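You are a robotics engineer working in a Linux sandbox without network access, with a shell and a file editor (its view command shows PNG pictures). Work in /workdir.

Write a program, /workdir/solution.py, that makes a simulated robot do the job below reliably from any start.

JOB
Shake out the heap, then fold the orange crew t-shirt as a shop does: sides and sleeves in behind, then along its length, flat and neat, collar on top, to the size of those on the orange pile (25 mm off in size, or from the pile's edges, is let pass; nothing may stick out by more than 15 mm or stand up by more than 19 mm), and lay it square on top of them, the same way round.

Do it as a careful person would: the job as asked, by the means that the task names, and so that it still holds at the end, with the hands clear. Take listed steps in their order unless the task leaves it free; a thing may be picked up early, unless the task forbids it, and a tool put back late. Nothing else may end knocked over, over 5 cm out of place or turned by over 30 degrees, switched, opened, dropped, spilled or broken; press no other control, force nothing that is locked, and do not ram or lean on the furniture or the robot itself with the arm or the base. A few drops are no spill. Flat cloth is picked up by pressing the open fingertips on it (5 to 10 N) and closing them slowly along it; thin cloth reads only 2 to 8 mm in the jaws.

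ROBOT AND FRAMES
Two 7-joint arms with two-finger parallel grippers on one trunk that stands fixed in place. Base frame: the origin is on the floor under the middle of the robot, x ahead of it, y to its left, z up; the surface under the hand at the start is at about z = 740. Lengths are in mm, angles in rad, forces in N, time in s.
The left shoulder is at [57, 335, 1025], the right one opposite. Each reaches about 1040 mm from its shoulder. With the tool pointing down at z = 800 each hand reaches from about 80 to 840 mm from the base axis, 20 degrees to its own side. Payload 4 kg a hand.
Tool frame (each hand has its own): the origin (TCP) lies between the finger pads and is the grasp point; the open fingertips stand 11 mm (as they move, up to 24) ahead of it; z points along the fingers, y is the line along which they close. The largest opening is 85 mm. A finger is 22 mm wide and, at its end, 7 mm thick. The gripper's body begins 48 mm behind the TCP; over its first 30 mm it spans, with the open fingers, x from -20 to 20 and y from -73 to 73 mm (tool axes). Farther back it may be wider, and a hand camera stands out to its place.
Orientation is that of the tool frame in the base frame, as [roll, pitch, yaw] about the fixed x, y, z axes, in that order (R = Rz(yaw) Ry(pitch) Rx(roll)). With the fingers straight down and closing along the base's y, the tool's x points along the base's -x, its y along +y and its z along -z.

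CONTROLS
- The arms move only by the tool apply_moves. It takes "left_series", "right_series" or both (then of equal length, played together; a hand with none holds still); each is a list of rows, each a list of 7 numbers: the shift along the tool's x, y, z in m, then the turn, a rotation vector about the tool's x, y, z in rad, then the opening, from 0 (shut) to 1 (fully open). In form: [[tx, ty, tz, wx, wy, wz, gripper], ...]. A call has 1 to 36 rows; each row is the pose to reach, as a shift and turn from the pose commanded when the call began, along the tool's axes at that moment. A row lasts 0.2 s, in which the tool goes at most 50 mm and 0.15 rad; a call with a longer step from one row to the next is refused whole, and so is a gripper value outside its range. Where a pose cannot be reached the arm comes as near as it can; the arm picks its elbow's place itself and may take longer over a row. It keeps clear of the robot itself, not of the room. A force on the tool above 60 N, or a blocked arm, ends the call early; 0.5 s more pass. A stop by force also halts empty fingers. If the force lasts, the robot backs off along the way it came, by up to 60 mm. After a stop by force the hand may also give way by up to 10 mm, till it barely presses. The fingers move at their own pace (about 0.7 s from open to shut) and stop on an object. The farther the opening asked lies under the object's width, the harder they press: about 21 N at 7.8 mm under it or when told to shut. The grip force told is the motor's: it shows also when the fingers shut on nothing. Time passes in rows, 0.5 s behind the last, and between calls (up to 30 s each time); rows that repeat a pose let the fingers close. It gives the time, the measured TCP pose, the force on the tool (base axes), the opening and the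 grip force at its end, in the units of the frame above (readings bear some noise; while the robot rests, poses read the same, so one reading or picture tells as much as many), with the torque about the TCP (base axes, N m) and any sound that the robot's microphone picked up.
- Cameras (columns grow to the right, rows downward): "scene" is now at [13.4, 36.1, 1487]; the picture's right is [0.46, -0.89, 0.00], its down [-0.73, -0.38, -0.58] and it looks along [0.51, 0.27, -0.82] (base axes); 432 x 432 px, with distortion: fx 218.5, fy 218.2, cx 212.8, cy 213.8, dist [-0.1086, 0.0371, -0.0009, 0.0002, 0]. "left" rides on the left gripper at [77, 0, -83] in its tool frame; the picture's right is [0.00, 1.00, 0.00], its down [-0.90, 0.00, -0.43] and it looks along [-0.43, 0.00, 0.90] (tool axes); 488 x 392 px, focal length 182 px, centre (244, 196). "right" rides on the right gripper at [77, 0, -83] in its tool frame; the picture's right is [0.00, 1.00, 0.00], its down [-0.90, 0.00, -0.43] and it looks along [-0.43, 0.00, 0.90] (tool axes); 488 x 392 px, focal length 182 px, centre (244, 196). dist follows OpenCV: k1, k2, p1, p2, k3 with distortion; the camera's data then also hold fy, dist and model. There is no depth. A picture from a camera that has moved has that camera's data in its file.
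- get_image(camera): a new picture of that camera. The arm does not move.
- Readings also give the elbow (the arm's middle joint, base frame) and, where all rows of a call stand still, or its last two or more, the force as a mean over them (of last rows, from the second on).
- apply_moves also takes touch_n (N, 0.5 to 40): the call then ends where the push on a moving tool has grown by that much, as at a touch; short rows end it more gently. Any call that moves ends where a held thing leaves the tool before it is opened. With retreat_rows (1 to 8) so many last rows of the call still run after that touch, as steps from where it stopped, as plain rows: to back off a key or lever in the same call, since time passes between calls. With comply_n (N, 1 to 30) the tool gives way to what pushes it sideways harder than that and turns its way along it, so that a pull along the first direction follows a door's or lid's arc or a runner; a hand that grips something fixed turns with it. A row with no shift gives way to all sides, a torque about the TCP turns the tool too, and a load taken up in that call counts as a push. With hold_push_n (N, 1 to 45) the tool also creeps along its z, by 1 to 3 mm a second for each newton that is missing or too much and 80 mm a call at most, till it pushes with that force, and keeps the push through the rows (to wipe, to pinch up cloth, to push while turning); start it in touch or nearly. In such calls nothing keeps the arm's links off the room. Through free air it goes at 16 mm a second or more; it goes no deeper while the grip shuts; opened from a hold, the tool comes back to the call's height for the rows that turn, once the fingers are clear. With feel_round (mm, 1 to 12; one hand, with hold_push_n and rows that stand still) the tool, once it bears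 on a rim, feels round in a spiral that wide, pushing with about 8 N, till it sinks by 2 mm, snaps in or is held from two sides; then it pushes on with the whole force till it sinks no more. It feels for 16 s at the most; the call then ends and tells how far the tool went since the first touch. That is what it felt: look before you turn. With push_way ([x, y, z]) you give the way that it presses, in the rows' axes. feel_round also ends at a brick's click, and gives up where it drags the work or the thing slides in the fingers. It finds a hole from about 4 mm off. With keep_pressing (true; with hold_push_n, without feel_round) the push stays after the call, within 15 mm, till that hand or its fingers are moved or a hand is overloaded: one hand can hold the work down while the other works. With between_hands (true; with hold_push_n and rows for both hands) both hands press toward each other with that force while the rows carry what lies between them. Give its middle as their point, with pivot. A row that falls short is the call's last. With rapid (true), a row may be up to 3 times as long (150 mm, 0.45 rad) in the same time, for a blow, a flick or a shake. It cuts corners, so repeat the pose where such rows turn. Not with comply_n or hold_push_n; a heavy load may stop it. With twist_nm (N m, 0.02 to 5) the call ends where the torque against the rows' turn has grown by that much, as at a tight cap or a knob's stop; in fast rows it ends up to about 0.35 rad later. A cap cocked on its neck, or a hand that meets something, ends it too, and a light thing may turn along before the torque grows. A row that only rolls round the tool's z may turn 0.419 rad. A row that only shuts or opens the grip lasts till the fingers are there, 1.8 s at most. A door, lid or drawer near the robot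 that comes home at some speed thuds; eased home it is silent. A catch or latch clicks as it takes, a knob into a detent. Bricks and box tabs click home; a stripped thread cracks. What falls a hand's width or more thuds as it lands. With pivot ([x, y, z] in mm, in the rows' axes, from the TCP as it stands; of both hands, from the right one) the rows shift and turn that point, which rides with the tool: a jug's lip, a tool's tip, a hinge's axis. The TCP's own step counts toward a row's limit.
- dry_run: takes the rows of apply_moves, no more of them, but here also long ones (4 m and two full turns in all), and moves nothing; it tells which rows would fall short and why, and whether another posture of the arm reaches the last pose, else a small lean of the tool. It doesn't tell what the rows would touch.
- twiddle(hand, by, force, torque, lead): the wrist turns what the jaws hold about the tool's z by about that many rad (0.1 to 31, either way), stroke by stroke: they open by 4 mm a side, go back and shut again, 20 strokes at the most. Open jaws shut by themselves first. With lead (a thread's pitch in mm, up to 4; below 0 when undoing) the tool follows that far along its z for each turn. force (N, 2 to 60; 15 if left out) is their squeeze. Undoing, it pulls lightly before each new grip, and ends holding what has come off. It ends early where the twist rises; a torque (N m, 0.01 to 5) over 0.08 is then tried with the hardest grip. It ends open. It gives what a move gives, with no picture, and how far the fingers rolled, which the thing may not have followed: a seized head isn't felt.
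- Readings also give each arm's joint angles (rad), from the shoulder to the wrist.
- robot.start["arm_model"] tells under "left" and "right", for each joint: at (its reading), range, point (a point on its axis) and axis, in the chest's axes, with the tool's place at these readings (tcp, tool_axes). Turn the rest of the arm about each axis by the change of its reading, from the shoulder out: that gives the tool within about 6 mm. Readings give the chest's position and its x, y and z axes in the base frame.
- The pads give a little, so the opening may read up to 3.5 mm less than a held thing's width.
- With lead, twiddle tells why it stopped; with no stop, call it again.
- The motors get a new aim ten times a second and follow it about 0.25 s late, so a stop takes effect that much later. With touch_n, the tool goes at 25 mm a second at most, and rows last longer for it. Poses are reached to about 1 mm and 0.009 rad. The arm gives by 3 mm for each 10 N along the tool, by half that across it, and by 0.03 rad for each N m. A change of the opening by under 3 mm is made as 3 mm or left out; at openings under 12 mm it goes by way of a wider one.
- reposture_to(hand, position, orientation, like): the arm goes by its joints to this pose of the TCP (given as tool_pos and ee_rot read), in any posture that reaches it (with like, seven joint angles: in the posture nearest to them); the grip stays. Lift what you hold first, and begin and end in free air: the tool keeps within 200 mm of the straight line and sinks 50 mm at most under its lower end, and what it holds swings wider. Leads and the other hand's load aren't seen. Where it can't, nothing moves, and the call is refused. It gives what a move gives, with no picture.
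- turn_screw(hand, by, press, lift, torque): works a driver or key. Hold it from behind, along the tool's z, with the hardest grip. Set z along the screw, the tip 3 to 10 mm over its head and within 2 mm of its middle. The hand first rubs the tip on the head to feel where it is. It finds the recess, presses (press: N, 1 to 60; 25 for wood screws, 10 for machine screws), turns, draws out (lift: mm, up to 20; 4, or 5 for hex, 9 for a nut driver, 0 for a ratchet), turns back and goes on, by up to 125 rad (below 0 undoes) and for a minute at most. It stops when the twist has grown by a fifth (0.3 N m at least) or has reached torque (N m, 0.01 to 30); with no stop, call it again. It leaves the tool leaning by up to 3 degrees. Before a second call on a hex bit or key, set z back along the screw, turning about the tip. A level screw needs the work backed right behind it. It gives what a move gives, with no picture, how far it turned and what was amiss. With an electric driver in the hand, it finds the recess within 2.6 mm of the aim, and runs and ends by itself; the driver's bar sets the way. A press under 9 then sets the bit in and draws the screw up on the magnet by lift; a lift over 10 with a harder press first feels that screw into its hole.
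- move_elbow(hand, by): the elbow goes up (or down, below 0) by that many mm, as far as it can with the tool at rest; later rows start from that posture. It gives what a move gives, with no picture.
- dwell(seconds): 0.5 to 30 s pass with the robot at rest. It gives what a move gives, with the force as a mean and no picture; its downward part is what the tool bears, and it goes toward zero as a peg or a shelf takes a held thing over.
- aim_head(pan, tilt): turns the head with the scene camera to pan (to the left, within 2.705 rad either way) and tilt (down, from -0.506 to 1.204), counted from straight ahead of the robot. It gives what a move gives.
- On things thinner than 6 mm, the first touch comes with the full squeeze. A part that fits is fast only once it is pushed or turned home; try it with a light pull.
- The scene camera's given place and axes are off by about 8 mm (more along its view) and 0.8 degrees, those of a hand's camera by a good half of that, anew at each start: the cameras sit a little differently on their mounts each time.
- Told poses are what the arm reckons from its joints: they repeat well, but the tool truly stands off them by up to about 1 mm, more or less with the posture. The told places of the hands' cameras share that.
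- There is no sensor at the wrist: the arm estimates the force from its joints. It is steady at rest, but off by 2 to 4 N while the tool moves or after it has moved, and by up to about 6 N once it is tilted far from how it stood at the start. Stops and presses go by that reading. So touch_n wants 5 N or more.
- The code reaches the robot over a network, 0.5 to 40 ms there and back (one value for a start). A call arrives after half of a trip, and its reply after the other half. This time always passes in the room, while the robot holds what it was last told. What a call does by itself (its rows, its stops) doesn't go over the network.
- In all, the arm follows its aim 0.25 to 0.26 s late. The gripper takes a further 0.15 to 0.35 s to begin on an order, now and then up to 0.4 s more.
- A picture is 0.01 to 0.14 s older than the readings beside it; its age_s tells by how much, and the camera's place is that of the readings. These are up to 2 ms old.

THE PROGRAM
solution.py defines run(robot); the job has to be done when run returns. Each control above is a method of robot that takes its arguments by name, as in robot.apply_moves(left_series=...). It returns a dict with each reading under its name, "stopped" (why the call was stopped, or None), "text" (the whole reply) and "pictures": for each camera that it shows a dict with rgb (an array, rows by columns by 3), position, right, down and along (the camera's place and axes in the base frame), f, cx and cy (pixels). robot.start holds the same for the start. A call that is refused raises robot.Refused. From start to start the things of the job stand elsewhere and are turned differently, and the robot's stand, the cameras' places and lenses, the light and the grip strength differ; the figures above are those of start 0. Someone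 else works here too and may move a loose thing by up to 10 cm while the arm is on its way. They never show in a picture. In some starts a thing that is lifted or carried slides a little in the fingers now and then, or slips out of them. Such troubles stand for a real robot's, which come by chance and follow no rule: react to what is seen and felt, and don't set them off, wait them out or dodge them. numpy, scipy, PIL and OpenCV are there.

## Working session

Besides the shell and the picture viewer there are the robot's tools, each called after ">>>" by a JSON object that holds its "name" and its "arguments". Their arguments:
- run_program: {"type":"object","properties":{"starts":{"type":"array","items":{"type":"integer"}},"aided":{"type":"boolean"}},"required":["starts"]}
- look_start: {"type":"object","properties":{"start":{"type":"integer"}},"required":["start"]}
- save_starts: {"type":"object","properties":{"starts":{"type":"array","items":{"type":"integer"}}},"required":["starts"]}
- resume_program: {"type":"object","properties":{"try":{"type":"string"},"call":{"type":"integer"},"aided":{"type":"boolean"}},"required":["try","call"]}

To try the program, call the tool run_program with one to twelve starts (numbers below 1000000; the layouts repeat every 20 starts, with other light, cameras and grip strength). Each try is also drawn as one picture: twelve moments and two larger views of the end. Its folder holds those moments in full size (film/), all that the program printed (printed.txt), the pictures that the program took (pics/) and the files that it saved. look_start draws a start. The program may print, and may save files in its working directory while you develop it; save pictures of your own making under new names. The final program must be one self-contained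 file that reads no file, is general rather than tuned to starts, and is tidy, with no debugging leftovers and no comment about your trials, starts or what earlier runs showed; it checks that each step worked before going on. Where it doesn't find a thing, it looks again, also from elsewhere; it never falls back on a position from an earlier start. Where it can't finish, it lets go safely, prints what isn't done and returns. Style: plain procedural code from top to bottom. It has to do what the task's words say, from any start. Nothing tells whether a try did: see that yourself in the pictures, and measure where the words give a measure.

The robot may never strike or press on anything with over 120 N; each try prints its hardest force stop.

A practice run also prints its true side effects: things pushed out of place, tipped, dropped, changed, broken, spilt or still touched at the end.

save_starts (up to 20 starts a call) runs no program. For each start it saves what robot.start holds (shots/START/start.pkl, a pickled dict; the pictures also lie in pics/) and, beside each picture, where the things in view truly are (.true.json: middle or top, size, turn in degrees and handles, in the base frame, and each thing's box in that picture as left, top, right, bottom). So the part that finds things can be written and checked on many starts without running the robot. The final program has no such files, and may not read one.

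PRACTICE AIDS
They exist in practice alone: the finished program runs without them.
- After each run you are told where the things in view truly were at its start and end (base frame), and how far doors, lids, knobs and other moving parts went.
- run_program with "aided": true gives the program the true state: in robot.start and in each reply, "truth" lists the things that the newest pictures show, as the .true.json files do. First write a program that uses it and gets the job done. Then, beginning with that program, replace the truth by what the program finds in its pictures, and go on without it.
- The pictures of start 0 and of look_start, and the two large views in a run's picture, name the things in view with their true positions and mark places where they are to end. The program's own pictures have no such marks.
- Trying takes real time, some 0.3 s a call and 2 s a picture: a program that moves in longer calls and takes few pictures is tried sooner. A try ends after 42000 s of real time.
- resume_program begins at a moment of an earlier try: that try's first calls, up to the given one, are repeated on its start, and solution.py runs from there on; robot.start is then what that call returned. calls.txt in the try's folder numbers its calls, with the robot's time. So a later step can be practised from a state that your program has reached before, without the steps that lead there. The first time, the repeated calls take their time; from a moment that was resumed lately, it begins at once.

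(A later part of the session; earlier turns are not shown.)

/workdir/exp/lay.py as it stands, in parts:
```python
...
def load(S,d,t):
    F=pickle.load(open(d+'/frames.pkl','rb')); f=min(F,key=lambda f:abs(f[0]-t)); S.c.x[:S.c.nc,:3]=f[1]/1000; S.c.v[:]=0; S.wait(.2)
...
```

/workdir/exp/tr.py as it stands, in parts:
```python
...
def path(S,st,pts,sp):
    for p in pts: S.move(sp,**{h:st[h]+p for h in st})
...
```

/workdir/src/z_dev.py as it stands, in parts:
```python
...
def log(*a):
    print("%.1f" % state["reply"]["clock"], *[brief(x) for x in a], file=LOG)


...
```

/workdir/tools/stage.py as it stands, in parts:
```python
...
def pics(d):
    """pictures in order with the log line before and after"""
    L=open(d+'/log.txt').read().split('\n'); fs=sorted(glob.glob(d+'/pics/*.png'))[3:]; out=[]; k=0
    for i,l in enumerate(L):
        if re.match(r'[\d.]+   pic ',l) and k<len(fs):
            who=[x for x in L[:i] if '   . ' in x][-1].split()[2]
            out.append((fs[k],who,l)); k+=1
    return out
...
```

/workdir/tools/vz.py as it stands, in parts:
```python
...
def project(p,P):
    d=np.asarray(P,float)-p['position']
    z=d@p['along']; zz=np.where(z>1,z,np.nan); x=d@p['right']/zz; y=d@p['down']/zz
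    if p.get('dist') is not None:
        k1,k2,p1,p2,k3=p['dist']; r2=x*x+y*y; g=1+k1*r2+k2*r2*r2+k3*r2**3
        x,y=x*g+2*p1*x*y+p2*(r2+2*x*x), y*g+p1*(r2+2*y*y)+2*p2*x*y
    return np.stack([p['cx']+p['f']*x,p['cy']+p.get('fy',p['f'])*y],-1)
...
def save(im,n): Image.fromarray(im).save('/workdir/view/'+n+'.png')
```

```bash
cd /workdir && ls old runs | head -80; diff <(cat old/b014/f_fold.py) src/f_fold.py | head -150
```

```text
old:
b010
b011
b012
b013
b014
b015

runs:
002_start1
003_start0
004_start1
004_start10
004_start12
004_start13
004_start16
004_start17
004_start2
004_start3
004_start5
004_start6
004_start7
004_start9
005_start100
005_start101
005_start102
005_start103
005_start104
005_start105
005_start106
005_start107
005_start108
005_start109
005_start110
005_start111
006_start108
007_start108
009_start100
009_start101
009_start102
009_start103
010_start112
010_start113
010_start114
010_start115
010_start116
010_start117
010_start118
010_start119
010_start120
010_start121
010_start122
010_start123
011_start124
011_start125
011_start126
011_start127
011_start128
011_start129
011_start130
011_start131
011_start132
011_start133
011_start134
011_start135
012_start136
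012_start137
012_start138
012_start139
012_start140
012_start141
012_start142
012_start143
012_start144
012_start145
012_start146
012_start147
013_start148
013_start149
013_start150
8c8
< def arch(first, target, start, end, height):
---
> def arch(first, target, start, end, height, rise=400.0):
11c11
<     return [tips_on(first + share * (target - first), TABLE + height + 0.42 * distance(target, first) * np.sin(np.pi * share),
---
>     return [tips_on(first + share * (target - first), TABLE + height + min(0.42 * distance(target, first) * np.sin(np.pi * share), rise),
22c22,33
< def fold_over(anchor, crease, outward, grips, slack, ending, layers):
---
> def waist_of(gaps):
>     """How far the middle of a crease lies inside the line between its ends, as it does when it is drawn taut."""
>     seen = np.isfinite(gaps)
>     places = np.linspace(-1, 1, len(gaps))[seen]
>     rows, curve = np.c_[np.ones(len(places)), places, places ** 2 - 1], np.zeros(3)
>     for width in (40, 15, 8, 5):
>         weighted = rows.T / (1 + ((gaps[seen] - rows @ curve) / width) ** 2)
>         curve = np.linalg.solve(weighted @ rows + np.diag([0.01, 0.01, 0.3]), weighted @ gaps[seen])
>     return curve[2]
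> 
> 
> def fold_over(anchor, crease, outward, grips, slack, ending, layers, rise=400.0):
29d39
<     along = turned(out, np.pi / 2)
30a41
>     along = unit(ends[0] - ends[-1])
35c46
<                              LAYER * layers + 12) for hand in HANDS}
---
>                              LAYER * layers + 12, rise) for hand in HANDS}
41,44c52,56
<         lines = {hand: line_near((places - targets[hand]) @ along, gaps, 140) for hand in HANDS}
<         short = [lines[hand][0] for hand in HANDS]
<         log("short", lines, gaps[::3])  # DEV
<         if max(short) < 8 and min(short) > -11:
---
>         short = {hand: line_near((places - targets[hand]) @ along, gaps, 140)[0] for hand in HANDS}
>         waist = waist_of(gaps) if outward[0] else 0.0
>         log("short", short, waist, gaps[::3])  # DEV
>         overdrawn = min(short.values()) < -11 or waist > 10
>         if max(short.values()) < 8 and not overdrawn:
47,50c59,61
<             targets[hand] = targets[hand] - np.clip(1.9 * lines[hand][0], -80, 80) * out
<         if outward[0]:  # a sleeve can swing, so that the crease turns
<             targets["right"] += np.clip(-200 * lines["right"][1], -30, 30) * along
<         first = 3 if min(short) < -11 else 6
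---
>             targets[hand] = targets[hand] - np.clip(1.9 * short[hand], -80, 80) * out
>         targets["right"] += min(2.5 * waist, 50) * (waist > 7) * along
>         first = 3 if overdrawn else 6
70c81
<     pinch({"left": spot}, {"left": table_axes("left", spot, 1.5)}, placed(fit, [0, 247]), 25.0, layers=VARIANT["flap"], force=2.0, thickness=(1.0, 3.85))
---
>     pinch({"left": spot}, {"left": table_axes("left", spot, 1.5)}, placed(fit, [0, 247]), 25.0, layers=5.1, force=2.0, thickness=(1.8, 4.0))
80c91
<     return state["pile"]["size"][1] + np.interp(up, [0, 320, 620], [VARIANT["taper"], -14, -10])
---
>     return state["pile"]["size"][1] + np.interp(up, [0, 320, 620], [VARIANT["taper"], -16, -16])
84,87c95,103
<     """Fold the side whose sleeve and corner the hands hold onto the back."""
<     grips = {"left": placed(frame, [-212, 20]), "right": held_places()["right"] + turned([0, -12], frame["angle"])}
<     return fold_over(frame, np.c_[-strip_width(SIDE_LEVELS) / 2, SIDE_LEVELS], [-1, 0], grips, {"left": 34, "right": 50},
<                      {"right": pointing(1.1, 0.55, 1.25)}, 5)
---
>     """Fold the side whose sleeve and corner the hands hold onto the back.
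> 
>     The farther out the right hand stands, the lower down on the sleeve's end it holds.
>     """
>     across, up = unplaced(frame, held_places()["right"])
>     sleeve = [across, min(up - 12, max(565 + 2.6 * (across + 245), 475))]
>     log("sleeve", across, up, sleeve)  # DEV
>     return fold_over(frame, np.c_[-strip_width(SIDE_LEVELS) / 2, SIDE_LEVELS], [-1, 0], {"left": placed(frame, [-212, 20]), "right": placed(frame, sleeve)},
>                      {"left": 34, "right": 50}, {"right": pointing(-0.5, 0.55, 1.25)}, 5)
94,95c110
<     middle = np.polyval(np.polyfit(SIDE_LEVELS, middles, 1), SIDE_LEVELS)
<     middle += np.percentile((middles - middle)[SIDE_LEVELS > 320], 25)
---
>     middle = np.percentile(middles[SIDE_LEVELS > 320], 25)
98c113
<     log("side", points, middles[::3], middle[[0, -1]])  # DEV
---
>     log("side", points, middles[::3], middle)  # DEV
108c123
<     """The pattern's frame, set square on the upper part of the folded shirt, and the outline in it."""
---
>     """The pattern's frame, set on the middle of the upper part of the folded shirt, and the outline in it."""
111c126
<     sides = np.array([edge_line(local, side, (max(low + 40, high - 450), high - 65)) for side in (-1, 1)])
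---
>     sides = [edges_across(local, side, np.linspace(max(low + 30, high - 330), high - 65, 12)) for side in (-1, 1)]
113,114c128
<     middle = sides.mean(0)
<     frame = {"origin": placed(fit, [middle[1], 0]), "angle": fit["angle"] - middle[0]}
---
>     frame = {"origin": placed(fit, [np.median(np.mean(sides, axis=0)), 0]), "angle": fit["angle"]}
121c135
<     level, bearing = local[:, 1].max() - state["pile"]["size"][0] + 6, frame["angle"] - np.pi / 2
---
>     level, bearing = local[:, 1].max() - state["pile"]["size"][0] + 16, frame["angle"] - np.pi / 2
125c139
<         points[hand] = np.array([np.polyval(edge_line(local, SIDE[hand], (up + 15, up + 90)), up) - VARIANT["hemin"] * SIDE[hand], up])
---
>         points[hand] = np.array([np.polyval(edge_line(local, SIDE[hand], (up + 15, up + 90)), up) - 30 * SIDE[hand], up])
127c141
<     pinch(spots, {hand: table_axes(hand, spots[hand]) for hand in HANDS}, placed(frame, [0, 130]), 2 * VARIANT["hemin"] + 16, layers=3, force=9.0, tilt=0.1)
---
>     pinch(spots, {hand: table_axes(hand, spots[hand]) for hand in HANDS}, placed(frame, [0, 130]), 76.0, layers=3, force=9.0, tilt=0.1)
131c145,150
<                      {hand: spot - aside for hand, spot in held_places().items()}, {"left": 72, "right": 60}, ending, 12)
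---
>                      {hand: spot - aside for hand, spot in held_places().items()}, {"left": 58, "right": 54}, ending, 12, VARIANT["rise"])
> 
> 
> def at_fold(hand, bearing, pitch=0.0):
>     """A hand that leans in from the packet's side, closes across its fold, and is pitched toward a bearing."""
>     return rotation(at_height(pitch * heading(bearing - np.pi / 2), 0)) @ pointing(bearing - SIDE[hand] * 1.52, VARIANT["lean"])
137,142c156,163
<     poses = {}
<     for hand in HANDS:
<         tips = at_height(middle + SIDE[hand] * grip["half"] * heading(bearing + np.pi / 2), z) + SIDE[hand] * grip["stagger"] * toward_collar
<         axes = rotation(at_height(-0.15 * SIDE[hand] * heading(bearing), 0)) @ in_air(hand, tips, bearing + grip[hand])["axes"]
<         poses[hand] = {"at": tips - tips_ahead(5) * axes[:, 2], "axes": axes}
<     return poses
---
>     offset = at_height(grip["half"] * heading(bearing + np.pi / 2), 0) + grip["stagger"] * toward_collar
>     choices = []
>     for pitch in np.arange(0, 1.55, 0.04):
>         axes = {hand: at_fold(hand, bearing, pitch) for hand in HANDS}
>         poses = {hand: {"at": at_height(middle, z) + SIDE[hand] * offset - tips_ahead(5) * axes[hand][:, 2], "axes": axes[hand]} for hand in HANDS}
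>         strain = sum(max(abs(wrist_span(hand, *poses[hand].values()) - 510) - 180, 0) for hand in HANDS)
>         choices.append((strain + 20 * abs(pitch - 0.47 * slope), poses))
>     return min(choices, key=lambda choice: choice[0])[1]
150,159c171,179
<     low = local[:, 1].min()
<     half = np.mean([side * edges_across(local, side, low + np.array([35, 50])) for side in (-1, 1)]) - VARIANT["inset"]
<     crease = [edge_at(local, SIDE[hand] * (half - 15), -1) for hand in HANDS]
<     length = local[:, 1].max() - np.mean(crease)
<     log("packet", half, crease, length)  # DEV
<     spots = {hand: placed(frame, [SIDE[hand] * half, up + 18]) for hand, up in zip(HANDS, crease)}
<     start, bearing = np.mean(list(spots.values()), axis=0), frame["angle"] - np.pi / 2
<     pinch(spots, {hand: table_axes(hand, spots[hand], bearing - SIDE[hand] * 1.45, 0.2) for hand in HANDS}, packet["middle"],
<           64.0, layers=3, tilt=0.16, thickness=(5.0, JAWS))
<     grip = {"half": half, "stagger": (crease[0] - crease[1]) / 2, **{hand: angle_of(state[hand]["axes"][:, 0]) - bearing for hand in HANDS}}
---
>     sides = [edges_across(local, side, local[:, 1].min() + np.array([30, 40])).mean() for side in (-1, 1)]
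>     across = {hand: np.mean(sides) + SIDE[hand] * (pile["size"][1] / 2 - 6 - VARIANT["inset"]) for hand in HANDS}
>     crease = {hand: edge_at(local, across[hand], -1) for hand in HANDS}
>     length = local[:, 1].max() - (crease["left"] + crease["right"]) / 2
>     log("packet", sides, crease, length)  # DEV
```

```bash
cd /workdir && for d in runs/014_* runs/015_*; do [ -f $d/log.txt ] || continue; echo "== $d"; grep -E " (hang|trail|span|crease|sleeve|short|SETBACK) " $d/log.txt | cut -c1-170 | head -12; done
```

```text
== runs/014_start160
25.9 hang right 637
29.3 trail 317 663
43.7 span 603 720 719
59.0 crease [-0.90,226] 4.79 [-247,573]
73.3 short {left=[10,-0.04] right=[14,0.02]} [7.35,11,15,17,19,19,19,18,18,nan,nan,nan,nan,nan,13]
75.6 short {left=[-6.89,-0.03] right=[-4.77,0.01]} [-9,-6.21,-3.72,-1.81,-0.72,-0.26,-0.18,-0.37,-0.28,nan,nan,nan,nan,nan,-4.88]
93.4 short {left=[-5.47,-0.00] right=[-1.78,0.03]} [-6.76,-5.57,-4.22,-6.25,-6.43,-7.27,-7.56,-5.93,-4.69,-7.35,-6.57,-4.81,-2.40,2.38,5.78]
109.9 short {left=[17,0.02] right=[15,0.01]} [18,19,18,16,15,15,15,15,16,16]
112.7 short {left=[7.72,0.04] right=[1.36,0.03]} [9,9,7.59,5.29,3.63,3.88,2.89,2.01,1.64,1.78]
== runs/014_start161
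21.8 hang right 609
25.8 trail 327 640
41.4 span 580 720 719
58.8 crease [-0.85,220] 9 [-228,580]
75.6 short {left=[-3.28,-0.05] right=[10,0.00]} [-6.50,-2.06,2.65,3.37,4.66,7.12,10,11,12,nan,nan,nan,nan,nan,nan]
77.3 short {left=[-4.69,-0.03] right=[4.84,-0.00]} [-8,-3.55,0.27,1.22,1.02,2.17,2.51,4.92,6.37,nan,nan,nan,nan,nan,5.41]
95.0 short {left=[-1.90,-0.00] right=[-4.93,0.00]} [-3.25,-1.71,-1.48,-1.55,-1.41,-0.68,-2.56,-4.56,-5.30,-6.47,-7.74,-6.19,-4.93,-2.98,-2.91]
113.5 short {left=[11,0.01] right=[12,-0.02]} [-11,14,13,10,8,7.88,9,10,13,15]
116.1 short {left=[7.58,-0.00] right=[8,-0.00]} [1.06,9,8,7.08,7.39,7.29,9,10,9,7.31]
118.9 short {left=[3.02,0.01] right=[0.82,0.01]} [-0.76,3.99,2.95,1.75,1.41,2.62,3.70,2.95,1.52,-0.53]
== runs/014_start162
22.0 hang right 713
25.2 trail 301 733
38.1 span 650 720 719
55.0 crease [-0.85,236] 26 [-253,584]
67.3 short {left=[-5.69,-0.02] right=[3.31,-0.02]} [-12,-4.56,-2.69,-1.25,-0.97,-1.27,-1.77,-1.69,-0.55,nan,nan,nan,nan,nan,5.95]
84.2 short {left=[13,0.00] right=[16,0.03]} [13,12,12,16,17,14,11,12,12,11,13,15,18,20,21]
86.4 short {left=[-0.81,0.02] right=[2.73,0.01]} [-3.11,-0.91,0.91,1.78,3.22,4.65,2.96,1.67,0.46,0.34,1.83,2.28,4.19,3.80,3.13]
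102.4 short {left=[21,0.09] right=[5.62,0.08]} [22,22,20,17,13,10,10,9,6.33,5.00]
105.2 short {left=[2.78,0.05] right=[-3.70,0.03]} [4.49,4.03,2.67,0.85,-1.26,-3.72,-4.22,-6.31,-4.55,0.68]
== runs/014_start163
23.7 hang right 649
27.8 trail 345 694
44.3 span 634 720 719
59.2 crease [-0.97,262] 22 [-239,587]
72.0 short {left=[-9,-0.04] right=[0.00,0.00]} [-11,-9,-5.40,-1.90,-0.45,-0.07,-0.19,0.45,5.22,nan,nan,nan,nan,nan,nan]
89.1 short {left=[-5.05,0.03] right=[11,0.05]} [-6.93,-3.25,-3.74,-3.02,0.18,2.01,0.16,1.17,4.19,4.96,6.43,10,13,16,19]
91.1 short {left=[-0.65,0.01] right=[2.27,0.02]} [-2.96,-1.11,1.20,0.75,2.38,1.71,-0.30,-2.19,-2.26,-1.22,0.56,2.03,3.23,5.00,7.13]
108.0 short {left=[23,0.12] right=[1.84,0.09]} [25,27,23,16,10,6.26,4.89,3.54,3.79,3.58]
110.7 short {left=[3.20,0.05] right=[-1.76,0.01]} [4.99,4.74,3.60,1.25,-1.98,-4.65,-7.53,-5.12,-0.91,3.86]
== runs/014_start164
24.3 hang right 713
28.0 trail 281 720
42.3 span 650 720 720
58.5 crease [-0.94,258] 26 [-247,574]
70.2 short {left=[5.58,-0.03] right=[14,-0.01]} [4.01,6.36,7.26,11,13,13,13,13,nan,nan,nan,nan,nan,nan,15]
71.9 short {left=[2.59,-0.01] right=[1.33,0.01]} [0.07,3.66,4.31,4.39,5.13,4.73,5.22,5.39,nan,nan,nan,nan,nan,nan,0.72]
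87.0 short {left=[-19,0.02] right=[-7.41,0.03]} [-21,-17,-19,-17,-15,-13,-12,-11,-12,-13,-11,-9,-6.67,-4.19,-3.03]
90.7 short {left=[-2.68,0.02] right=[2.55,0.01]} [-4.82,-1.81,-2.80,-0.21,3.21,3.11,2.19,1.13,0.35,-0.77,-0.69,0.84,3.54,5.01,7.31]
109.9 short {left=[16,0.08] right=[3.29,0.04]} [17,17,14,10,7.59,6.24,3.57,0.54,3.69,7.54]
112.7 short {left=[-0.86,0.02] right=[-2.65,0.00]} [-2.17,-0.78,-0.43,-0.96,-1.64,-4.97,-6.78,-9,-2.72,4.41]
== runs/014_start165
23.3 hang right 740
26.5 trail 371 806
39.6 span 650 720 720
54.9 crease [-0.76,221] 32 [-266,555]
61.2 hang right 740
65.0 trail 368 804
79.7 span 650 720 719
97.0 crease [-0.75,259] 74 [-263,572]
== runs/014_start166
23.2 hang right 740
27.0 trail 331 780
39.9 span 650 720 719
56.8 crease [-0.87,238] 22 [-273,574]
67.8 short {left=[-4.24,0.03] right=[10,-0.07]} [-6.05,-4.81,-5.80,-7.94,-10,-14,-14,-13,nan,nan,nan,nan,nan,nan,13]
69.6 short {left=[4.18,0.05] right=[2.11,-0.03]} [3.45,2.68,1.68,-0.89,-4.78,-7.36,-9,-12,nan,nan,nan,nan,nan,4.76,3.16]
87.7 short {left=[-6.73,0.02] right=[0.28,0.02]} [-13,-6.44,-3.17,-0.48,-0.58,-1.79,-3.07,-5.12,-3.55,-3.94,-3.30,-0.84,2.60,3.56,2.14]
104.8 short {left=[28,0.00] right=[32,-0.03]} [29,30,28,26,26,24,24,29,34,37]
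107.6 short {left=[-5.07,-0.04] right=[7.32,-0.07]} [-4.49,-2.15,-4.98,-7.00,-4.43,-0.45,0.03,2.85,12,13]
== runs/014_start167
26.7 hang right 740
29.7 trail 333 781
43.6 span 650 720 721
59.1 crease [-0.92,249] 21 [-282,542]
72.1 SETBACK a move was stopped: stopped in row 8 (left hand): the held thing left the tool; the commanded pose is now the measured one
79.9 hang right 740
83.7 trail 329 778
97.3 span 650 720 721
114.2 crease [-1.01,270] 22 [-284,545]
126.0 short {left=[-10,0.03] right=[-0.57,-0.05]} [-24,-10,-12,-14,-16,-18,-23,nan,nan,nan,nan,nan,nan,2.52,2.28]
142.1 short {left=[16,-0.01] right=[13,0.03]} [nan,15,11,18,19,15,12,9,7.10,6.48,8,12,17,20,17]
144.6 short {left=[-4.49,0.05] right=[4.36,0.02]} [nan,-7.67,-1.17,6.60,7.67,8,4.37,1.58,-0.85,0.13,1.60,3.57,7.08,9,7.87]
== runs/014_start168
22.6 hang right 649
26.0 trail 328 683
39.6 span 623 720 719
57.8 crease [-1.02,262] 11 [-240,567]
70.1 short {left=[-0.77,-0.06] right=[14,0.00]} [-3.74,0.93,4.57,7.45,10,11,14,16,nan,nan,nan,nan,nan,nan,13]
71.9 short {left=[-0.51,-0.05] right=[3.28,0.02]} [-3.04,0.51,2.97,6.89,9,9,10,9,nan,nan,nan,nan,nan,nan,2.49]
87.6 short {left=[4.13,-0.04] right=[-3.37,0.01]} [2.89,4.68,1.86,-4.66,-3.87,-3.93,-5.30,-7.96,-7.26,-5.80,-3.96,-3.17,-3.44,-1.62,-2.19]
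103.0 short {left=[20,0.08] right=[6.49,0.06]} [21,21,20,19,15,8,2.21,4.97,8,9]
105.8 short {left=[7.50,0.05] right=[1.95,0.01]} [11,10,7.91,3.84,-1.04,-2.56,0.26,1.04,2.98,4.68]
== runs/014_start169
22.1 hang right 740
25.9 trail 339 785
39.8 span 650 720 718
55.3 crease [-0.88,240] 22 [-270,540]
70.1 SETBACK a move was stopped: stopped in row 9 (left hand): the held thing left the tool; the commanded pose is now the measured one
78.1 hang right 740
81.9 trail 332 780
96.5 span 650 720 718
112.4 crease [-0.85,239] 29 [-267,553]
128.8 short {left=[-1.43,0.04] right=[15,-0.07]} [-6.89,-1.32,-3.16,-6.70,-7.37,-12,-15,-18,nan,nan,nan,nan,nan,17,18]
130.7 short {left=[-0.13,0.05] right=[1.87,-0.04]} [-5.15,-0.75,-1.88,-6.12,-8,-14,-18,nan,nan,nan,nan,nan,nan,4.98,4.91]
146.1 short {left=[3.53,-0.00] right=[0.76,0.02]} [nan,1.81,5.01,4.75,4.58,3.11,-0.26,-3.46,-3.85,-3.82,-1.75,0.85,3.43,2.59,1.92]
== runs/014_start170
21.9 hang right 740
25.0 trail 343 788
38.0 span 650 720 719
53.5 crease [-1.03,323] 68 [-302,544]
60.4 hang right 740
64.1 trail 327 777
79.0 span 650 720 719
96.9 crease [-0.98,248] 5.42 [-314,541]
114.5 short {left=[1.51,-0.01] right=[14,-0.04]} [-1.62,2.25,3.34,3.34,2.66,1.46,nan,nan,nan,nan,nan,nan,nan,12,21]
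116.2 short {left=[1.51,-0.00] right=[-3.14,-0.04]} [-0.32,2.13,2.56,1.71,-0.07,nan,nan,nan,nan,nan,nan,nan,-7.26,-3.64,5.58]
135.0 short {left=[-21,0.02] right=[-14,0.06]} [nan,-21,-19,-17,nan,nan,nan,nan,-22,-20,-19,-16,-12,-10,-3.19]
138.0 short {left=[2.48,-0.01] right=[-5.04,0.01]} [nan,0.89,3.39,nan,nan,nan,nan,nan,nan,-6.72,-6.36,-4.92,-3.65,-5.33,-3.46]
== runs/014_start171
24.4 hang right 740
27.6 trail 347 790
40.5 span 650 720 719
55.0 crease [-0.90,238] 16 [-270,545]
66.5 short {left=[1.89,0.08] right=[13,-0.09]} [-34,2.55,-1.69,-11,-17,-17,-15,-16,nan,nan,nan,nan,nan,19,18]
68.3 short {left=[1.95,0.04] right=[1.91,-0.03]} [-3.70,2.35,0.11,-4.28,-6.16,-7.93,-12,nan,nan,nan,nan,nan,-9,6.42,7.27]
86.2 short {left=[-8,0.01] right=[-1.40,0.05]} [-11,-7.63,-7.88,-5.65,-6.46,-6.50,-7.84,-9,-10,-9,-6.76,-3.76,0.68,3.31,3.40]
97.2 SETBACK a move was stopped: stopped in row 2 (left hand): the held thing left the tool; the commanded pose is now the measured one
== runs/015_start172
23.8 hang right 740
26.9 trail 345 789
41.1 span 650 720 720
57.8 crease [-1.03,288] 34 [-295,571]
69.5 sleeve -295 571 [-295,475]
72.3 short {left=1.08 right=9} -23 [-1.15,2.33,7.23,10,nan,nan,nan,nan,nan,nan,nan,11,4.65,-3.98,-15]
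74.2 short {left=0.37 right=0.75} -21 [-1.74,1.56,5.50,8,nan,nan,nan,nan,nan,nan,nan,2.38,-2.76,-10,-20]
91.5 short {left=2.26 right=3.40} 7.46 [-1.47,2.29,4.21,5.13,3.76,2.33,0.61,-2.94,-4.50,-4.43,-0.11,3.35,3.43,6.97,9]
113.1 short {left=28 right=19} 0.00 [28,29,27,26,25,23,20,19,20,21]
115.3 short {left=4.79 right=4.56} 0.00 [7.67,6.11,4.00,2.86,2.50,2.81,4.30,3.89,3.56,6.08]
== runs/015_start173
22.8 hang right 740
26.0 trail 331 780
40.2 span 650 720 719
56.5 crease [-0.92,234] 7.55 [-273,550]
72.4 sleeve -273 550 [-273,492]
75.1 short {left=0.78 right=12} -8 [0.02,1.24,4.25,7.00,9,10,11,nan,nan,nan,nan,nan,17,13,0.59]
76.9 short {left=-0.37 right=1.84} -9 [-2.21,0.60,1.95,3.41,5.13,6.09,nan,nan,nan,nan,nan,nan,4.66,1.31,-7.23]
92.4 short {left=-11 right=-3.15} 4.53 [-14,-10,-10,-7.84,-7.35,-7.56,-7.36,-8,-8,-10,-7.91,-6.29,-1.86,0.67,3.41]
96.2 short {left=-3.78 right=0.77} 5.70 [-5.37,-3.68,-2.84,-1.08,-0.34,-1.87,-2.25,-4.80,-6.51,-5.19,-3.44,-1.61,1.46,5.08,6.37]
116.1 short {left=18 right=18} 0.00 [18,18,18,17,18,18,19,18,18,18]
118.4 short {left=2.32 right=2.45} 0.00 [2.21,3.17,1.93,1.58,1.31,2.43,2.81,2.79,2.75,2.05]
== runs/015_start174
21.5 hang right 740
25.2 trail 324 775
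38.5 span 650 720 720
54.6 crease [-1.08,284] 17 [-290,548]
63.6 sleeve -290 548 [-290,475]
66.1 short {left=1.20 right=5.39} -22 [-4.03,2.82,7.36,11,nan,nan,nan,nan,nan,nan,nan,8,3.75,-6.03,-13]
82.7 short {left=-4.85 right=-1.86} 3.90 [-6.99,-4.84,-4.54,-3.18,-3.14,-4.83,-4.83,-5.17,-7.96,-6.48,-4.56,-3.08,0.03,2.43,-0.39]
103.1 short {left=7.52 right=-5.75} 0.00 [4.78,12,9,5.62,0.24,-0.91,-2.60,-3.71,-5.74,nan]
== runs/015_start175
24.4 hang right 569
28.0 trail 324 596
54.2 hang left 740
57.4 trail 356 778
68.0 span 650 720 718
== runs/015_start176
22.9 hang right 637
26.9 trail 359 690
40.5 span 630 720 719
56.9 crease [-0.99,266] 22 [-250,570]
66.6 sleeve -250 570 [-250,553]
69.9 short {left=-0.75 right=13} -15 [-2.71,0.44,3.40,11,13,15,17,20,23,nan,nan,nan,nan,nan,11]
71.8 short {left=1.02 right=4.06} -17 [-1.11,1.10,5.80,12,13,14,15,17,nan,nan,nan,nan,nan,nan,-1.26]
89.4 short {left=3.29 right=15} 4.34 [3.86,4.26,3.10,4.75,7.73,8,8,6.74,7.95,9,11,14,17,19,21]
91.6 short {left=1.97 right=3.72} 5.84 [2.30,1.36,1.65,1.02,1.78,0.80,-1.28,-2.31,-2.03,-0.76,1.42,3.25,5.09,5.55,7.17]
111.7 short {left=22 right=21} 0.00 [24,25,23,20,19,20,20,21,22,23]
114.5 short {left=6.47 right=2.61} 0.00 [4.88,6.08,7.78,6.89,6.37,5.66,3.70,2.30,1.97,0.94]
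== runs/015_start177
22.2 hang right 649
25.7 trail 335 687
39.1 span 627 720 720
56.1 crease [-0.82,223] 21 [-242,600]
66.0 sleeve -242 600 [-242,572]
68.7 short {left=5.83 right=20} -10 [2.63,6.58,12,15,17,18,19,20,22,24,nan,nan,nan,-59,nan]
70.4 short {left=1.79 right=11} -5.20 [0.30,3.46,3.84,5.53,7.01,7.74,10,11,14,nan,nan,nan,nan,nan,12]
72.2 short {left=-1.23 right=-0.29} -7.13 [-3.52,-0.19,1.32,2.06,3.76,4.47,4.09,4.63,6.41,nan,nan,nan,nan,nan,-0.76]
87.7 short {left=9 right=13} 6.53 [7.00,9,8,9,13,10,7.92,4.89,5.20,6.34,9,12,14,18,17]
90.5 short {left=2.74 right=2.65} 6.92 [0.81,3.02,1.76,2.53,2.38,-0.25,-2.85,-3.50,-2.19,-1.50,-0.28,1.61,4.05,7.12,5.19]
100.9 SETBACK a hand could not get to its place
== runs/015_start178
21.4 hang right 597
25.2 trail 323 625
39.7 span 565 720 719
56.5 crease [-0.96,251] 14 [-240,574]
74.4 sleeve -240 574 [-240,562]
77.2 short {left=-8 right=3.78} -10 [-12,-5.99,-4.85,-0.51,1.37,2.17,4.51,6.77,9,10,nan,nan,nan,nan,nan]
93.9 short {left=-4.00 right=3.67} 6.03 [-5.35,-3.83,-3.35,-3.19,-1.88,-2.15,-4.45,-4.33,-4.31,-2.46,-0.33,2.13,4.80,8,7.72]
112.4 short {left=18 right=13} 0.00 [12,20,20,18,16,15,14,12,nan,nan]
114.6 short {left=6.91 right=4.42} 0.00 [6.31,7.45,7.53,7.12,7.46,6.29,3.81,4.84,nan,nan]
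== runs/015_start179
23.9 hang right 609
27.1 trail 341 649
40.2 span 589 720 718
57.1 crease [-0.94,229] -3.85 [-243,576]
80.1 sleeve -243 576 [-243,564]
82.9 short {left=3.02 right=10} -11 [0.33,4.68,6.44,9,12,14,15,15,17,23,nan,nan,nan,nan,10]
85.2 short {left=-0.46 right=6.22} -12 [-2.94,0.34,4.44,6.48,7.50,10,13,13,14,nan,nan,nan,nan,nan,4.55]
103.9 short {left=0.39 right=6.55} 8 [1.15,-1.02,0.74,1.54,1.33,0.71,-0.19,-1.98,-1.96,-0.70,1.84,4.24,7.81,11,14]
121.9 short {left=-16 right=-5.86} 0.00 [-28,-21,-18,-13,-10,-6.43,-4.94,-5.89,-6.68,-6.47]
124.9 short {left=-9 right=-2.18} 0.00 [nan,-12,-10,-8,-7.09,-4.17,-3.84,-4.13,-1.52,nan]
== runs/015_start180
19.5 hang right 629
23.0 trail 349 676
37.4 span 616 720 718
52.4 crease [-0.96,253] 16 [-250,580]
61.9 sleeve -250 580 [-250,551]
64.5 short {left=-2.71 right=8} -19 [-4.70,-0.46,4.08,9,12,16,17,19,22,nan,nan,nan,nan,nan,5.01]
66.2 short {left=-0.28 right=4.12} -18 [-3.18,1.26,6.48,10,13,15,16,17,19,nan,nan,nan,nan,nan,0.61]
84.5 short {left=-5.33 right=5.50} 0.54 [-5.41,-5.42,-3.35,-2.88,0.17,2.08,1.28,-0.10,0.20,0.86,2.44,4.74,7.28,10,7.57]
105.8 short {left=24 right=9} 0.00 [30,29,26,20,13,11,10,9,9,9]
108.6 short {left=5.35 right=3.84} 0.00 [1.84,5.18,6.15,7.19,6.88,4.91,4.15,0.74,1.71,4.98]
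== runs/015_start181
22.4 hang right 561
26.0 trail 338 597
48.6 hang left 740
51.7 trail 302 743
62.5 span 650 720 719
== runs/015_start182
25.1 hang right 625
29.1 trail 348 671
42.8 span 611 720 719
61.1 crease [-0.90,212] -10 [-236,576]
78.9 sleeve -236 576 [-236,564]
81.9 short {left=1.75 right=21} -12 [-0.83,3.41,7.31,13,16,19,20,22,24,25,nan,nan,nan,nan,22]
83.7 short {left=1.06 right=10} -9 [-4.22,2.82,6.78,8,9,10,11,12,14,nan,nan,nan,nan,nan,9]
85.6 short {left=-2.85 right=2.58} -4.79 [-5.63,-2.93,1.30,2.91,4.14,3.36,2.62,2.33,4.28,nan,nan,nan,nan,nan,1.98]
103.3 short {left=-22 right=-1.68} -0.17 [-22,-20,-19,-18,-15,-10,-11,-9,-7.01,-6.42,-5.11,-2.62,-1.07,0.76,2.76]
106.3 short {left=-4.61 right=2.66} 3.93 [-5.49,-4.20,-3.24,-3.06,-1.72,-2.22,-2.00,-2.99,-4.17,-2.66,-0.92,1.66,3.76,6.40,6.24]
124.8 short {left=29 right=21} 0.00 [35,36,30,22,18,19,19,21,23,23]
127.7 short {left=7.09 right=3.35} 0.00 [5.28,8,8.00,7.83,5.63,3.79,3.28,2.98,3.56,4.17]
== runs/015_start183
23.4 hang right 625
26.8 trail 323 654
40.5 span 594 720 696
57.4 crease [-0.92,250] 23 [-238,582]
67.9 sleeve -238 582 [-238,570]
70.6 short {left=-11 right=-63} -16 [-12,-9,-4.99,-2.04,1.88,4.82,6.17,7.95,10,13,nan,nan,-61,nan,-2.03]
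73.5 short {left=-1.97 right=28} -19 [-2.56,1.34,5.49,11,16,21,26,30,38,46,51,33,nan,30,23]
75.1 short {left=0.72 right=7.39} -14 [-0.24,3.21,4.94,7.65,9,12,18,20,23,24,nan,nan,nan,-24,11]
93.4 short {left=10 right=10} 5.69 [2.56,10,10,9,10,10,7.59,5.72,5.01,4.83,6.30,9,12,12,15]
95.6 short {left=5.02 right=3.59} 4.44 [-2.42,5.75,6.60,6.06,7.30,6.88,2.13,0.77,-0.64,0.97,1.12,2.37,4.46,6.16,7.04]
114.1 short {left=25 right=7.00} 0.00 [26,27,26,23,19,15,12,10,7.96,5.36]
116.3 short {left=12 right=0.82} 0.00 [16,14,10,7.56,6.46,5.84,5.16,4.11,-1.13,0.53]
```

```bash
cd /workdir && cat tools/stage.py tools/vz.py tools/hmap.py; grep -E " (packet|pinch|FIT|pile|END|strip) " runs/015_start173/log.txt | cut -c1-220
```

```text
"""stage.py NAME COLS N x0 x1 y0 y1 res DIR... : ortho crop of the N-th left picture after the first diagonal look"""
import sys,glob,re,os; sys.path[:0]=['/workdir/tools']
import numpy as np, cv2, vz
def pics(d):
    """pictures in order with the log line before and after"""
    L=open(d+'/log.txt').read().split('\n'); fs=sorted(glob.glob(d+'/pics/*.png'))[3:]; out=[]; k=0
    for i,l in enumerate(L):
        if re.match(r'[\d.]+   pic ',l) and k<len(fs):
            who=[x for x in L[:i] if '   . ' in x][-1].split()[2]
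            out.append((fs[k],who,l)); k+=1
    return out
if __name__=='__main__':
    n,c,who,cam,idx=sys.argv[1],int(sys.argv[2]),sys.argv[3],sys.argv[4],int(sys.argv[5]); x0,x1,y0,y1,res,z=map(float,sys.argv[6:12]); ims=[]
    for d in sys.argv[12:]:
        if not os.path.exists(d+'/film.png'): continue
        f=[f for f,w,l in pics(d) if re.search(who,w) and f.endswith(cam+'.png')]
        if not -len(f)<=idx<len(f): continue
        f=f[idx]; im=vz.ortho(vz.load(f),z,x0,x1,y0,y1,res,True).copy()
        cv2.putText(im,f.split('start')[-1].replace('/pics',''),(30,26),0,.5,(255,255,255)); ims.append(im)
    while len(ims)%c: ims.append(ims[0]*0)
    vz.save(np.vstack([np.hstack(ims[i:i+c]) for i in range(0,len(ims),c)]),n)
import numpy as np, cv2, pickle, json, glob, os
from PIL import Image
def load(path):
    d=json.load(open(path[:-4]+'.json')); p={k:(np.array(v) if isinstance(v,list) else v) for k,v in d.items()}
    p['rgb']=np.array(Image.open(path).convert('RGB')); return p
def project(p,P):
    d=np.asarray(P,float)-p['position']
    z=d@p['along']; zz=np.where(z>1,z,np.nan); x=d@p['right']/zz; y=d@p['down']/zz
    if p.get('dist') is not None:
        k1,k2,p1,p2,k3=p['dist']; r2=x*x+y*y; g=1+k1*r2+k2*r2*r2+k3*r2**3
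        x,y=x*g+2*p1*x*y+p2*(r2+2*x*x), y*g+p1*(r2+2*y*y)+2*p2*x*y
    return np.stack([p['cx']+p['f']*x,p['cy']+p.get('fy',p['f'])*y],-1)
def ortho(p,z=740,x0=100,x1=1050,y0=-700,y1=950,res=2.0,grid=True):
    xs=np.arange(x1,x0,-res); ys=np.arange(y1,y0,-res)
    X,Y=np.meshgrid(xs,ys,indexing='ij')
    uv=np.nan_to_num(project(p,np.stack([X,Y,np.full_like(X,z)],-1)),nan=-9).astype(np.float32)
    im=cv2.remap(p['rgb'],uv[...,0],uv[...,1],cv2.INTER_CUBIC)
    if grid:
        for x in range(int(np.ceil(x0/100))*100,int(x1),100):
            r=min(int((x1-x)/res),im.shape[0]-1); im[r,::4]=(0,0,255); cv2.putText(im,str(x),(2,r-2),0,.35,(255,255,0),1)
        for y in range(int(np.ceil(y0/100))*100,int(y1),100):
            c=min(int((y1-y)/res),im.shape[1]-1); im[::4,c]=(0,0,255); cv2.putText(im,str(y),(c+2,10),0,.35,(255,255,0),1)
    return im
def save(im,n): Image.fromarray(im).save('/workdir/view/'+n+'.png')
"""hmap.py NAME DIR... : end state with a stereo height map"""
import sys,glob,re,os; sys.path[:0]=['/workdir/tools']
import numpy as np, cv2, vz
from stage import pics
def sweep(ps,X,Y,zs,sig=5):
    cs=[]
    for z in zs:
        g=[]
        for p in ps:
            uv=np.nan_to_num(vz.project(p,np.stack([X,Y,np.full_like(X,z)],-1)),nan=-9).astype(np.float32)
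            a=cv2.remap(p['g'],uv[...,0],uv[...,1],cv2.INTER_CUBIC); g.append(a)
        B=lambda a: cv2.GaussianBlur(a,(0,0),sig)
        cs.append(B(g[0]*g[1])/np.sqrt(B(g[0]**2)*B(g[1]**2)+1e-9))
    cs=np.array(cs); k=np.clip(cs.argmax(0),1,len(zs)-2)
    c0,c1,c2=(np.take_along_axis(cs,(k+o)[None],0)[0] for o in (-1,0,1))
    return zs[k]+(zs[1]-zs[0])*np.clip(0.5*(c0-c2)/np.minimum(c0-2*c1+c2,-1e-6),-1,1),c1
def prep(f):
    p=vz.load(f); g=np.log(p['rgb'].astype(np.float32).sum(-1)+30); g=cv2.GaussianBlur(g,(0,0),0.6)-cv2.GaussianBlur(g,(0,0),2.0)
    p['g']=g/np.sqrt(cv2.GaussianBlur(g*g,(0,0),2.5)+2e-5); return p
def colour(h,lo,hi): return cv2.applyColorMap(np.clip((h-lo)/(hi-lo)*255,0,255).astype(np.uint8),cv2.COLORMAP_TURBO)[...,::-1].copy()
if __name__=='__main__':
  rows=[]
  for d in sys.argv[2:]:
    if not os.path.exists(d+'/film.png'): continue
    P=pics(d); fin=[f for f,w,l in P if (w.startswith('finale') or 'bumps_on' in w) and f.endswith('right.png')]
    if 'bumps_on' in ''.join(w for f,w,l in P): fin=fin[:2] if os.environ.get('FIRST') else fin[-2:]
    if len(fin)<2: continue
    ox,oy,a=map(float,re.findall(r'pile \{origin=\[([-\d.]+),([-\d.]+)\] angle=([-\d.]+)',open(d+'/log.txt').read())[-1])
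    U,V=np.meshgrid(np.arange(250,-250,-1.5),np.arange(215,-215,-1.5),indexing='ij')
    X=ox+np.cos(a)*U-np.sin(a)*V; Y=oy+np.sin(a)*U+np.cos(a)*V
    ps=[prep(f) for f in fin[:2]]
    h,c=sweep(ps,X,Y,np.arange(716,850,3.0),6)
    uv=np.nan_to_num(vz.project(ps[0],np.stack([X,Y,cv2.medianBlur(h.astype(np.float32),5)],-1)),nan=-9).astype(np.float32)
    im=cv2.remap(ps[0]['rgb'],uv[...,0],uv[...,1],cv2.INTER_CUBIC); o=(im[...,0].astype(int)-im[...,2])>40
    inner=cv2.erode(o.astype(np.uint8),np.ones((13,13),np.uint8))>0
    tab=np.median(h[(~cv2.dilate(o.astype(np.uint8),np.ones((21,21),np.uint8)).astype(bool))&(c>0.5)]) if np.any(c>0.5) else 0
    print(d,'table %.0f'%tab,'top pct 5/50/95/99.5',np.round(np.percentile(h[inner],[5,50,95,99.5])),'corr %.2f'%np.median(c[inner]))
    hc=colour(h,np.median(h[inner])-25,np.median(h[inner])+25); hc[c<0.3]=0
    for q in (im,hc): cv2.rectangle(q,(int(72/1.5),int(64/1.5)),(int(358/1.5),int(436/1.5)),(0,255,255),1)
    cv2.putText(im,d[-3:],(5,14),0,.5,(255,255,255)); rows.append(np.vstack([im,hc]))
  vz.save(np.hstack(rows),sys.argv[1])
8.4 pile {origin=[670,-321] angle=0.12 size=[350,271] top=779}
10.2 FIT {score=361 origin=[-56,33] angle=-0.84 ink=0.00 face=None area=43 neck=0.00 sh=[0.00,0.14] sl=[0.00,0.74] side=[0.00,0.00] hem=[0.00,0.00]}
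12.1 pinch {right=[520,328]} 50 0
28.1 pinch {left=[543,207]} 50 0
56.5 FIT {score=1362 origin=[913,271] angle=1.68 ink=0.00 face=None area=209 neck=0.89 sh=[0.90,0.97] sl=[0.24,0.94] side=[0.00,0.95] hem=[0.00,0.48]}
56.5 pinch {left=[435,435]} 25 0
64.9 pinch {left=[441,430]} 25 1
82.6 FIT {score=1362 origin=[918,258] angle=1.68 ink=0.00 face=None area=245 neck=0.75 sh=[0.00,0.95] sl=[0.00,0.96] side=[0.00,0.96] hem=[0.00,0.87]}
82.6 pinch {left=[882,484] right=[375,541]} 38 0
103.9 strip [[-112,-118,-121,-122,-127,-126,-120],[142,144,142,135,124,123,126]] -12 685
103.9 pinch {left=[879,373] right=[910,184]} 76 0
126.2 pile {origin=[671,-321] angle=0.12 size=[350,271] top=779}
128.5 strip [[-140,-146,-150,-153,-156,-160,-164],[130,130,130,130,128,130,131]] 350 689
128.5 packet [-129,141] {left=352 right=352} 337
128.5 pinch {left=[524,286] right=[539,167]} 64 0
171.4 END 10 [9,5.33,4.52,6.86]
```

```bash
cd /workdir && python3 - <<'E'
import re,glob,numpy as np
for d in sorted(glob.glob('runs/01[45]_start*')):
    try: L=open(d+'/log.txt').read().split('\n')
    except: continue
    fits=[l for l in L if ' FIT ' in l]
    i=[k for k,l in enumerate(L) if ' strip ' in l]
    if not i: continue
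    p=[l for l in L[i[0]:] if ' pinch ' in l][0]
    m=re.search(r'left=\[(.*?)\] right=\[(.*?)\]',p)
    l,r=[np.array(eval(x)) for x in m.groups()]
    f=re.search(r'origin=\[(.*?)\] angle=(\S+)',fits[-1])
    f0=re.search(r'origin=\[(.*?)\] angle=(\S+)',fits[-2])
    j=[k for k,l_ in enumerate(L) if ' side ' in l_][0]
    p2=[l_ for l_ in L[j:] if ' pinch ' in l_][0]
    m=re.search(r'left=\[(.*?)\] right=\[(.*?)\]',p2)
    l2,r2=[np.array(eval(x)) for x in m.groups()]
    st=re.search(r'\]\] (\S+) (\S+)',L[i[0]])
    n=int(d[-3:])
    o=np.array(eval(f.group(1)));a=float(f.group(2))
    top=o+float(st.group(2))*np.array([-np.sin(a),np.cos(a)])
    print(d[5:], 'A' if n%20 in (5,6,7,9,10,11,12,13,14) else 'B', 'fit0',f0.groups(),'fit',f.groups(),'collar',top.round(),'hemR',r,round(np.linalg.norm(r-[57,-335])),'hemL',l,round(np.linalg.norm(l-[57,335])),'sleeveL',r2,round(np.linalg.norm(r2-[57,-335])), 'cornerL', l2, round(np.linalg.norm(l2-[57,335])))
E
```

```text
014_start160 B fit0 ('934,255', '1.70') fit ('938,232', '1.69') collar [263. 151.] hemR [935 161] 1008 hemL [906 333] 849 sleeveL [393 517] 916 cornerL [891 457] 843
014_start161 B fit0 ('924,271', '1.76') fit ('929,242', '1.74') collar [262. 128.] hemR [932 157] 1004 hemL [891 347] 834 sleeveL [369 499] 890 cornerL [873 463] 826
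014_start162 B fit0 ('930,287', '1.74') fit ('924,278', '1.73') collar [258. 171.] hemR [906 193] 1000 hemL [880 367] 824 sleeveL [366 538] 926 cornerL [855 493] 813
014_start163 B fit0 ('940,261', '1.71') fit ('933,243', '1.69') collar [272. 164.] hemR [924 164] 1000 hemL [889 346] 832 sleeveL [387 526] 922 cornerL [873 478] 828
014_start164 B fit0 ('933,255', '1.69') fit ('931,233', '1.68') collar [260. 159.] hemR [927 136] 989 hemL [893 341] 836 sleeveL [396 520] 920 cornerL [885 463] 838
014_start166 A fit0 ('932,281', '1.70') fit ('933,256', '1.67') collar [259. 189.] hemR [890 175] 977 hemL [894 384] 838 sleeveL [390 547] 943 cornerL [888 472] 842
014_start167 A fit0 ('916,267', '1.66') fit ('912,259', '1.65') collar [242. 206.] hemR [854 186] 952 hemL [864 406] 810 sleeveL [372 568] 956 cornerL [858 472] 813
014_start168 B fit0 ('923,258', '1.72') fit ('917,248', '1.71') collar [238. 153.] hemR [917 149] 987 hemL [876 330] 819 sleeveL [369 523] 913 cornerL [867 469] 821
014_start169 A fit0 ('907,281', '1.71') fit ('902,267', '1.70') collar [226. 179.] hemR [859 185] 956 hemL [861 410] 807 sleeveL [348 550] 932 cornerL [852 484] 809
014_start170 A fit0 ('921,281', '1.63') fit ('928,254', '1.62') collar [254. 221.] hemR [888 183] 979 hemL [896 391] 841 sleeveL [414 577] 979 cornerL [891 475] 846
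014_start171 A fit0 ('907,270', '1.69') fit ('906,262', '1.68') collar [221. 187.] hemR [866 187] 963 hemL [855 376] 799 sleeveL [360 550] 935 cornerL [867 478] 823
015_start172 A fit0 ('937,286', '1.67') fit ('940,283', '1.67') collar [273. 217.] hemR [933 192] 1022 hemL [911 373] 855 sleeveL [396 577] 973 cornerL [906 496] 864
015_start173 A fit0 ('913,271', '1.68') fit ('918,258', '1.68') collar [237. 183.] hemR [910 184] 998 hemL [879 373] 823 sleeveL [375 541] 932 cornerL [882 484] 838
015_start174 A fit0 ('926,259', '1.62') fit ('925,256', '1.63') collar [250. 216.] hemR [916 173] 998 hemL [903 323] 846 sleeveL [399 574] 971 cornerL [891 478] 846
015_start176 B fit0 ('927,259', '1.69') fit ('920,251', '1.68') collar [248. 177.] hemR [912 175] 996 hemL [887 310] 830 sleeveL [375 541] 932 cornerL [879 478] 834
015_start177 B fit0 ('930,304', '1.79') fit ('922,294', '1.79') collar [265. 148.] hemR [922 228] 1032 hemL [873 372] 817 sleeveL [351 526] 910 cornerL [837 505] 798
015_start178 B fit0 ('932,256', '1.71') fit ('940,222', '1.69') collar [270. 142.] hemR [845 127] 913 hemL [913 270] 858 sleeveL [390 505] 904 cornerL [897 454] 848
015_start179 B fit0 ('930,266', '1.72') fit ('932,244', '1.71') collar [265. 150.] hemR [931 180] 1014 hemL [909 306] 852 sleeveL [378 517] 910 cornerL [882 469] 836
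015_start180 B fit0 ('931,275', '1.72') fit ('926,266', '1.72') collar [257. 165.] hemR [929 176] 1011 hemL [891 323] 834 sleeveL [378 535] 927 cornerL [864 505] 825
015_start182 B fit0 ('929,263', '1.73') fit ('941,229', '1.71') collar [270. 135.] hemR [948 146] 1013 hemL [914 308] 857 sleeveL [390 502] 901 cornerL [894 457] 846
015_start183 B fit0 ('939,279', '1.74') fit ('933,269', '1.74') collar [260. 154.] hemR [915 161] 991 hemL [890 329] 833 sleeveL [387 526] 922 cornerL [870 496] 829
```

```bash
cd /workdir && cat > tools/overlay.py <<'E'
"""overlay.py NAME DIRS : packet on the table (mirrored, about the grips) beside the end state on the pile"""
import sys,glob,re,os; sys.path[:0]=['/workdir/tools']
import numpy as np, cv2, vz
from stage import pics
cols=[]
for d in sys.argv[2:]:
    L=open(d+'/log.txt').read().split('\n')
    i=[k for k,l in enumerate(L) if ' packet ' in l]
    if not i or not any(' END ' in l for l in L): continue
    i=i[-1]
    p=[l for l in L[i:] if ' pinch ' in l][0]
    l,r=[np.array(eval(x),float) for x in re.search(r'left=\[(.*?)\] right=\[(.*?)\]',p).groups()]
    a=float(re.search(r'angle=(\S+)',[x for x in L if ' FIT ' in x][-1]).group(1))-np.pi/2
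    P=pics(d)
    f0=[f for f,w,_ in P if 'picture_from_above<lift' in w][-1]
    f1=[f for f,w,_ in P if 'picture_from_above<overhang' in w][-1]
    ox,oy,b=map(float,re.findall(r'pile \{origin=\[([-\d.]+),([-\d.]+)\] angle=([-\d.]+)','\n'.join(L))[-1])
    U,V=np.meshgrid(np.arange(230,-230,-1.4),np.arange(200,-200,-1.4),indexing='ij')
    def view(f,o,a,z,flip):
        u=(-U-160) if flip else U
        X=o[0]+np.cos(a)*u-np.sin(a)*V; Y=o[1]+np.sin(a)*u+np.cos(a)*V
        pic=vz.load(f); uv=np.nan_to_num(vz.project(pic,np.stack([X,Y,np.full_like(X,z)],-1)),nan=-9).astype(np.float32)
        im=cv2.remap(pic['rgb'],uv[...,0],uv[...,1],cv2.INTER_CUBIC)
        cv2.rectangle(im,(int((200-137)/1.4),int((230-176)/1.4)),(int((200+137)/1.4),int((230+176)/1.4)),(0,255,255),1)
        im[::5,im.shape[1]//2]=(0,0,255)
        return im
    A=view(f0,(l+r)/2,a,756,True); B=view(f1,(ox,oy),b,803,False)
    cv2.putText(A,d[-3:],(5,14),0,.5,(255,255,255))
    cols.append(np.vstack([A,B]))
n=int(os.environ.get('N',6))
while len(cols)%n and len(cols)>n: cols.append(cols[0]*0)
vz.save(np.vstack([np.hstack(cols[i:i+n]) for i in range(0,len(cols),n)]),sys.argv[1])
E
python3 tools/overlay.py o1 runs/015_start{172,173,176,178,179,183}
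```

```text
(no output)
```

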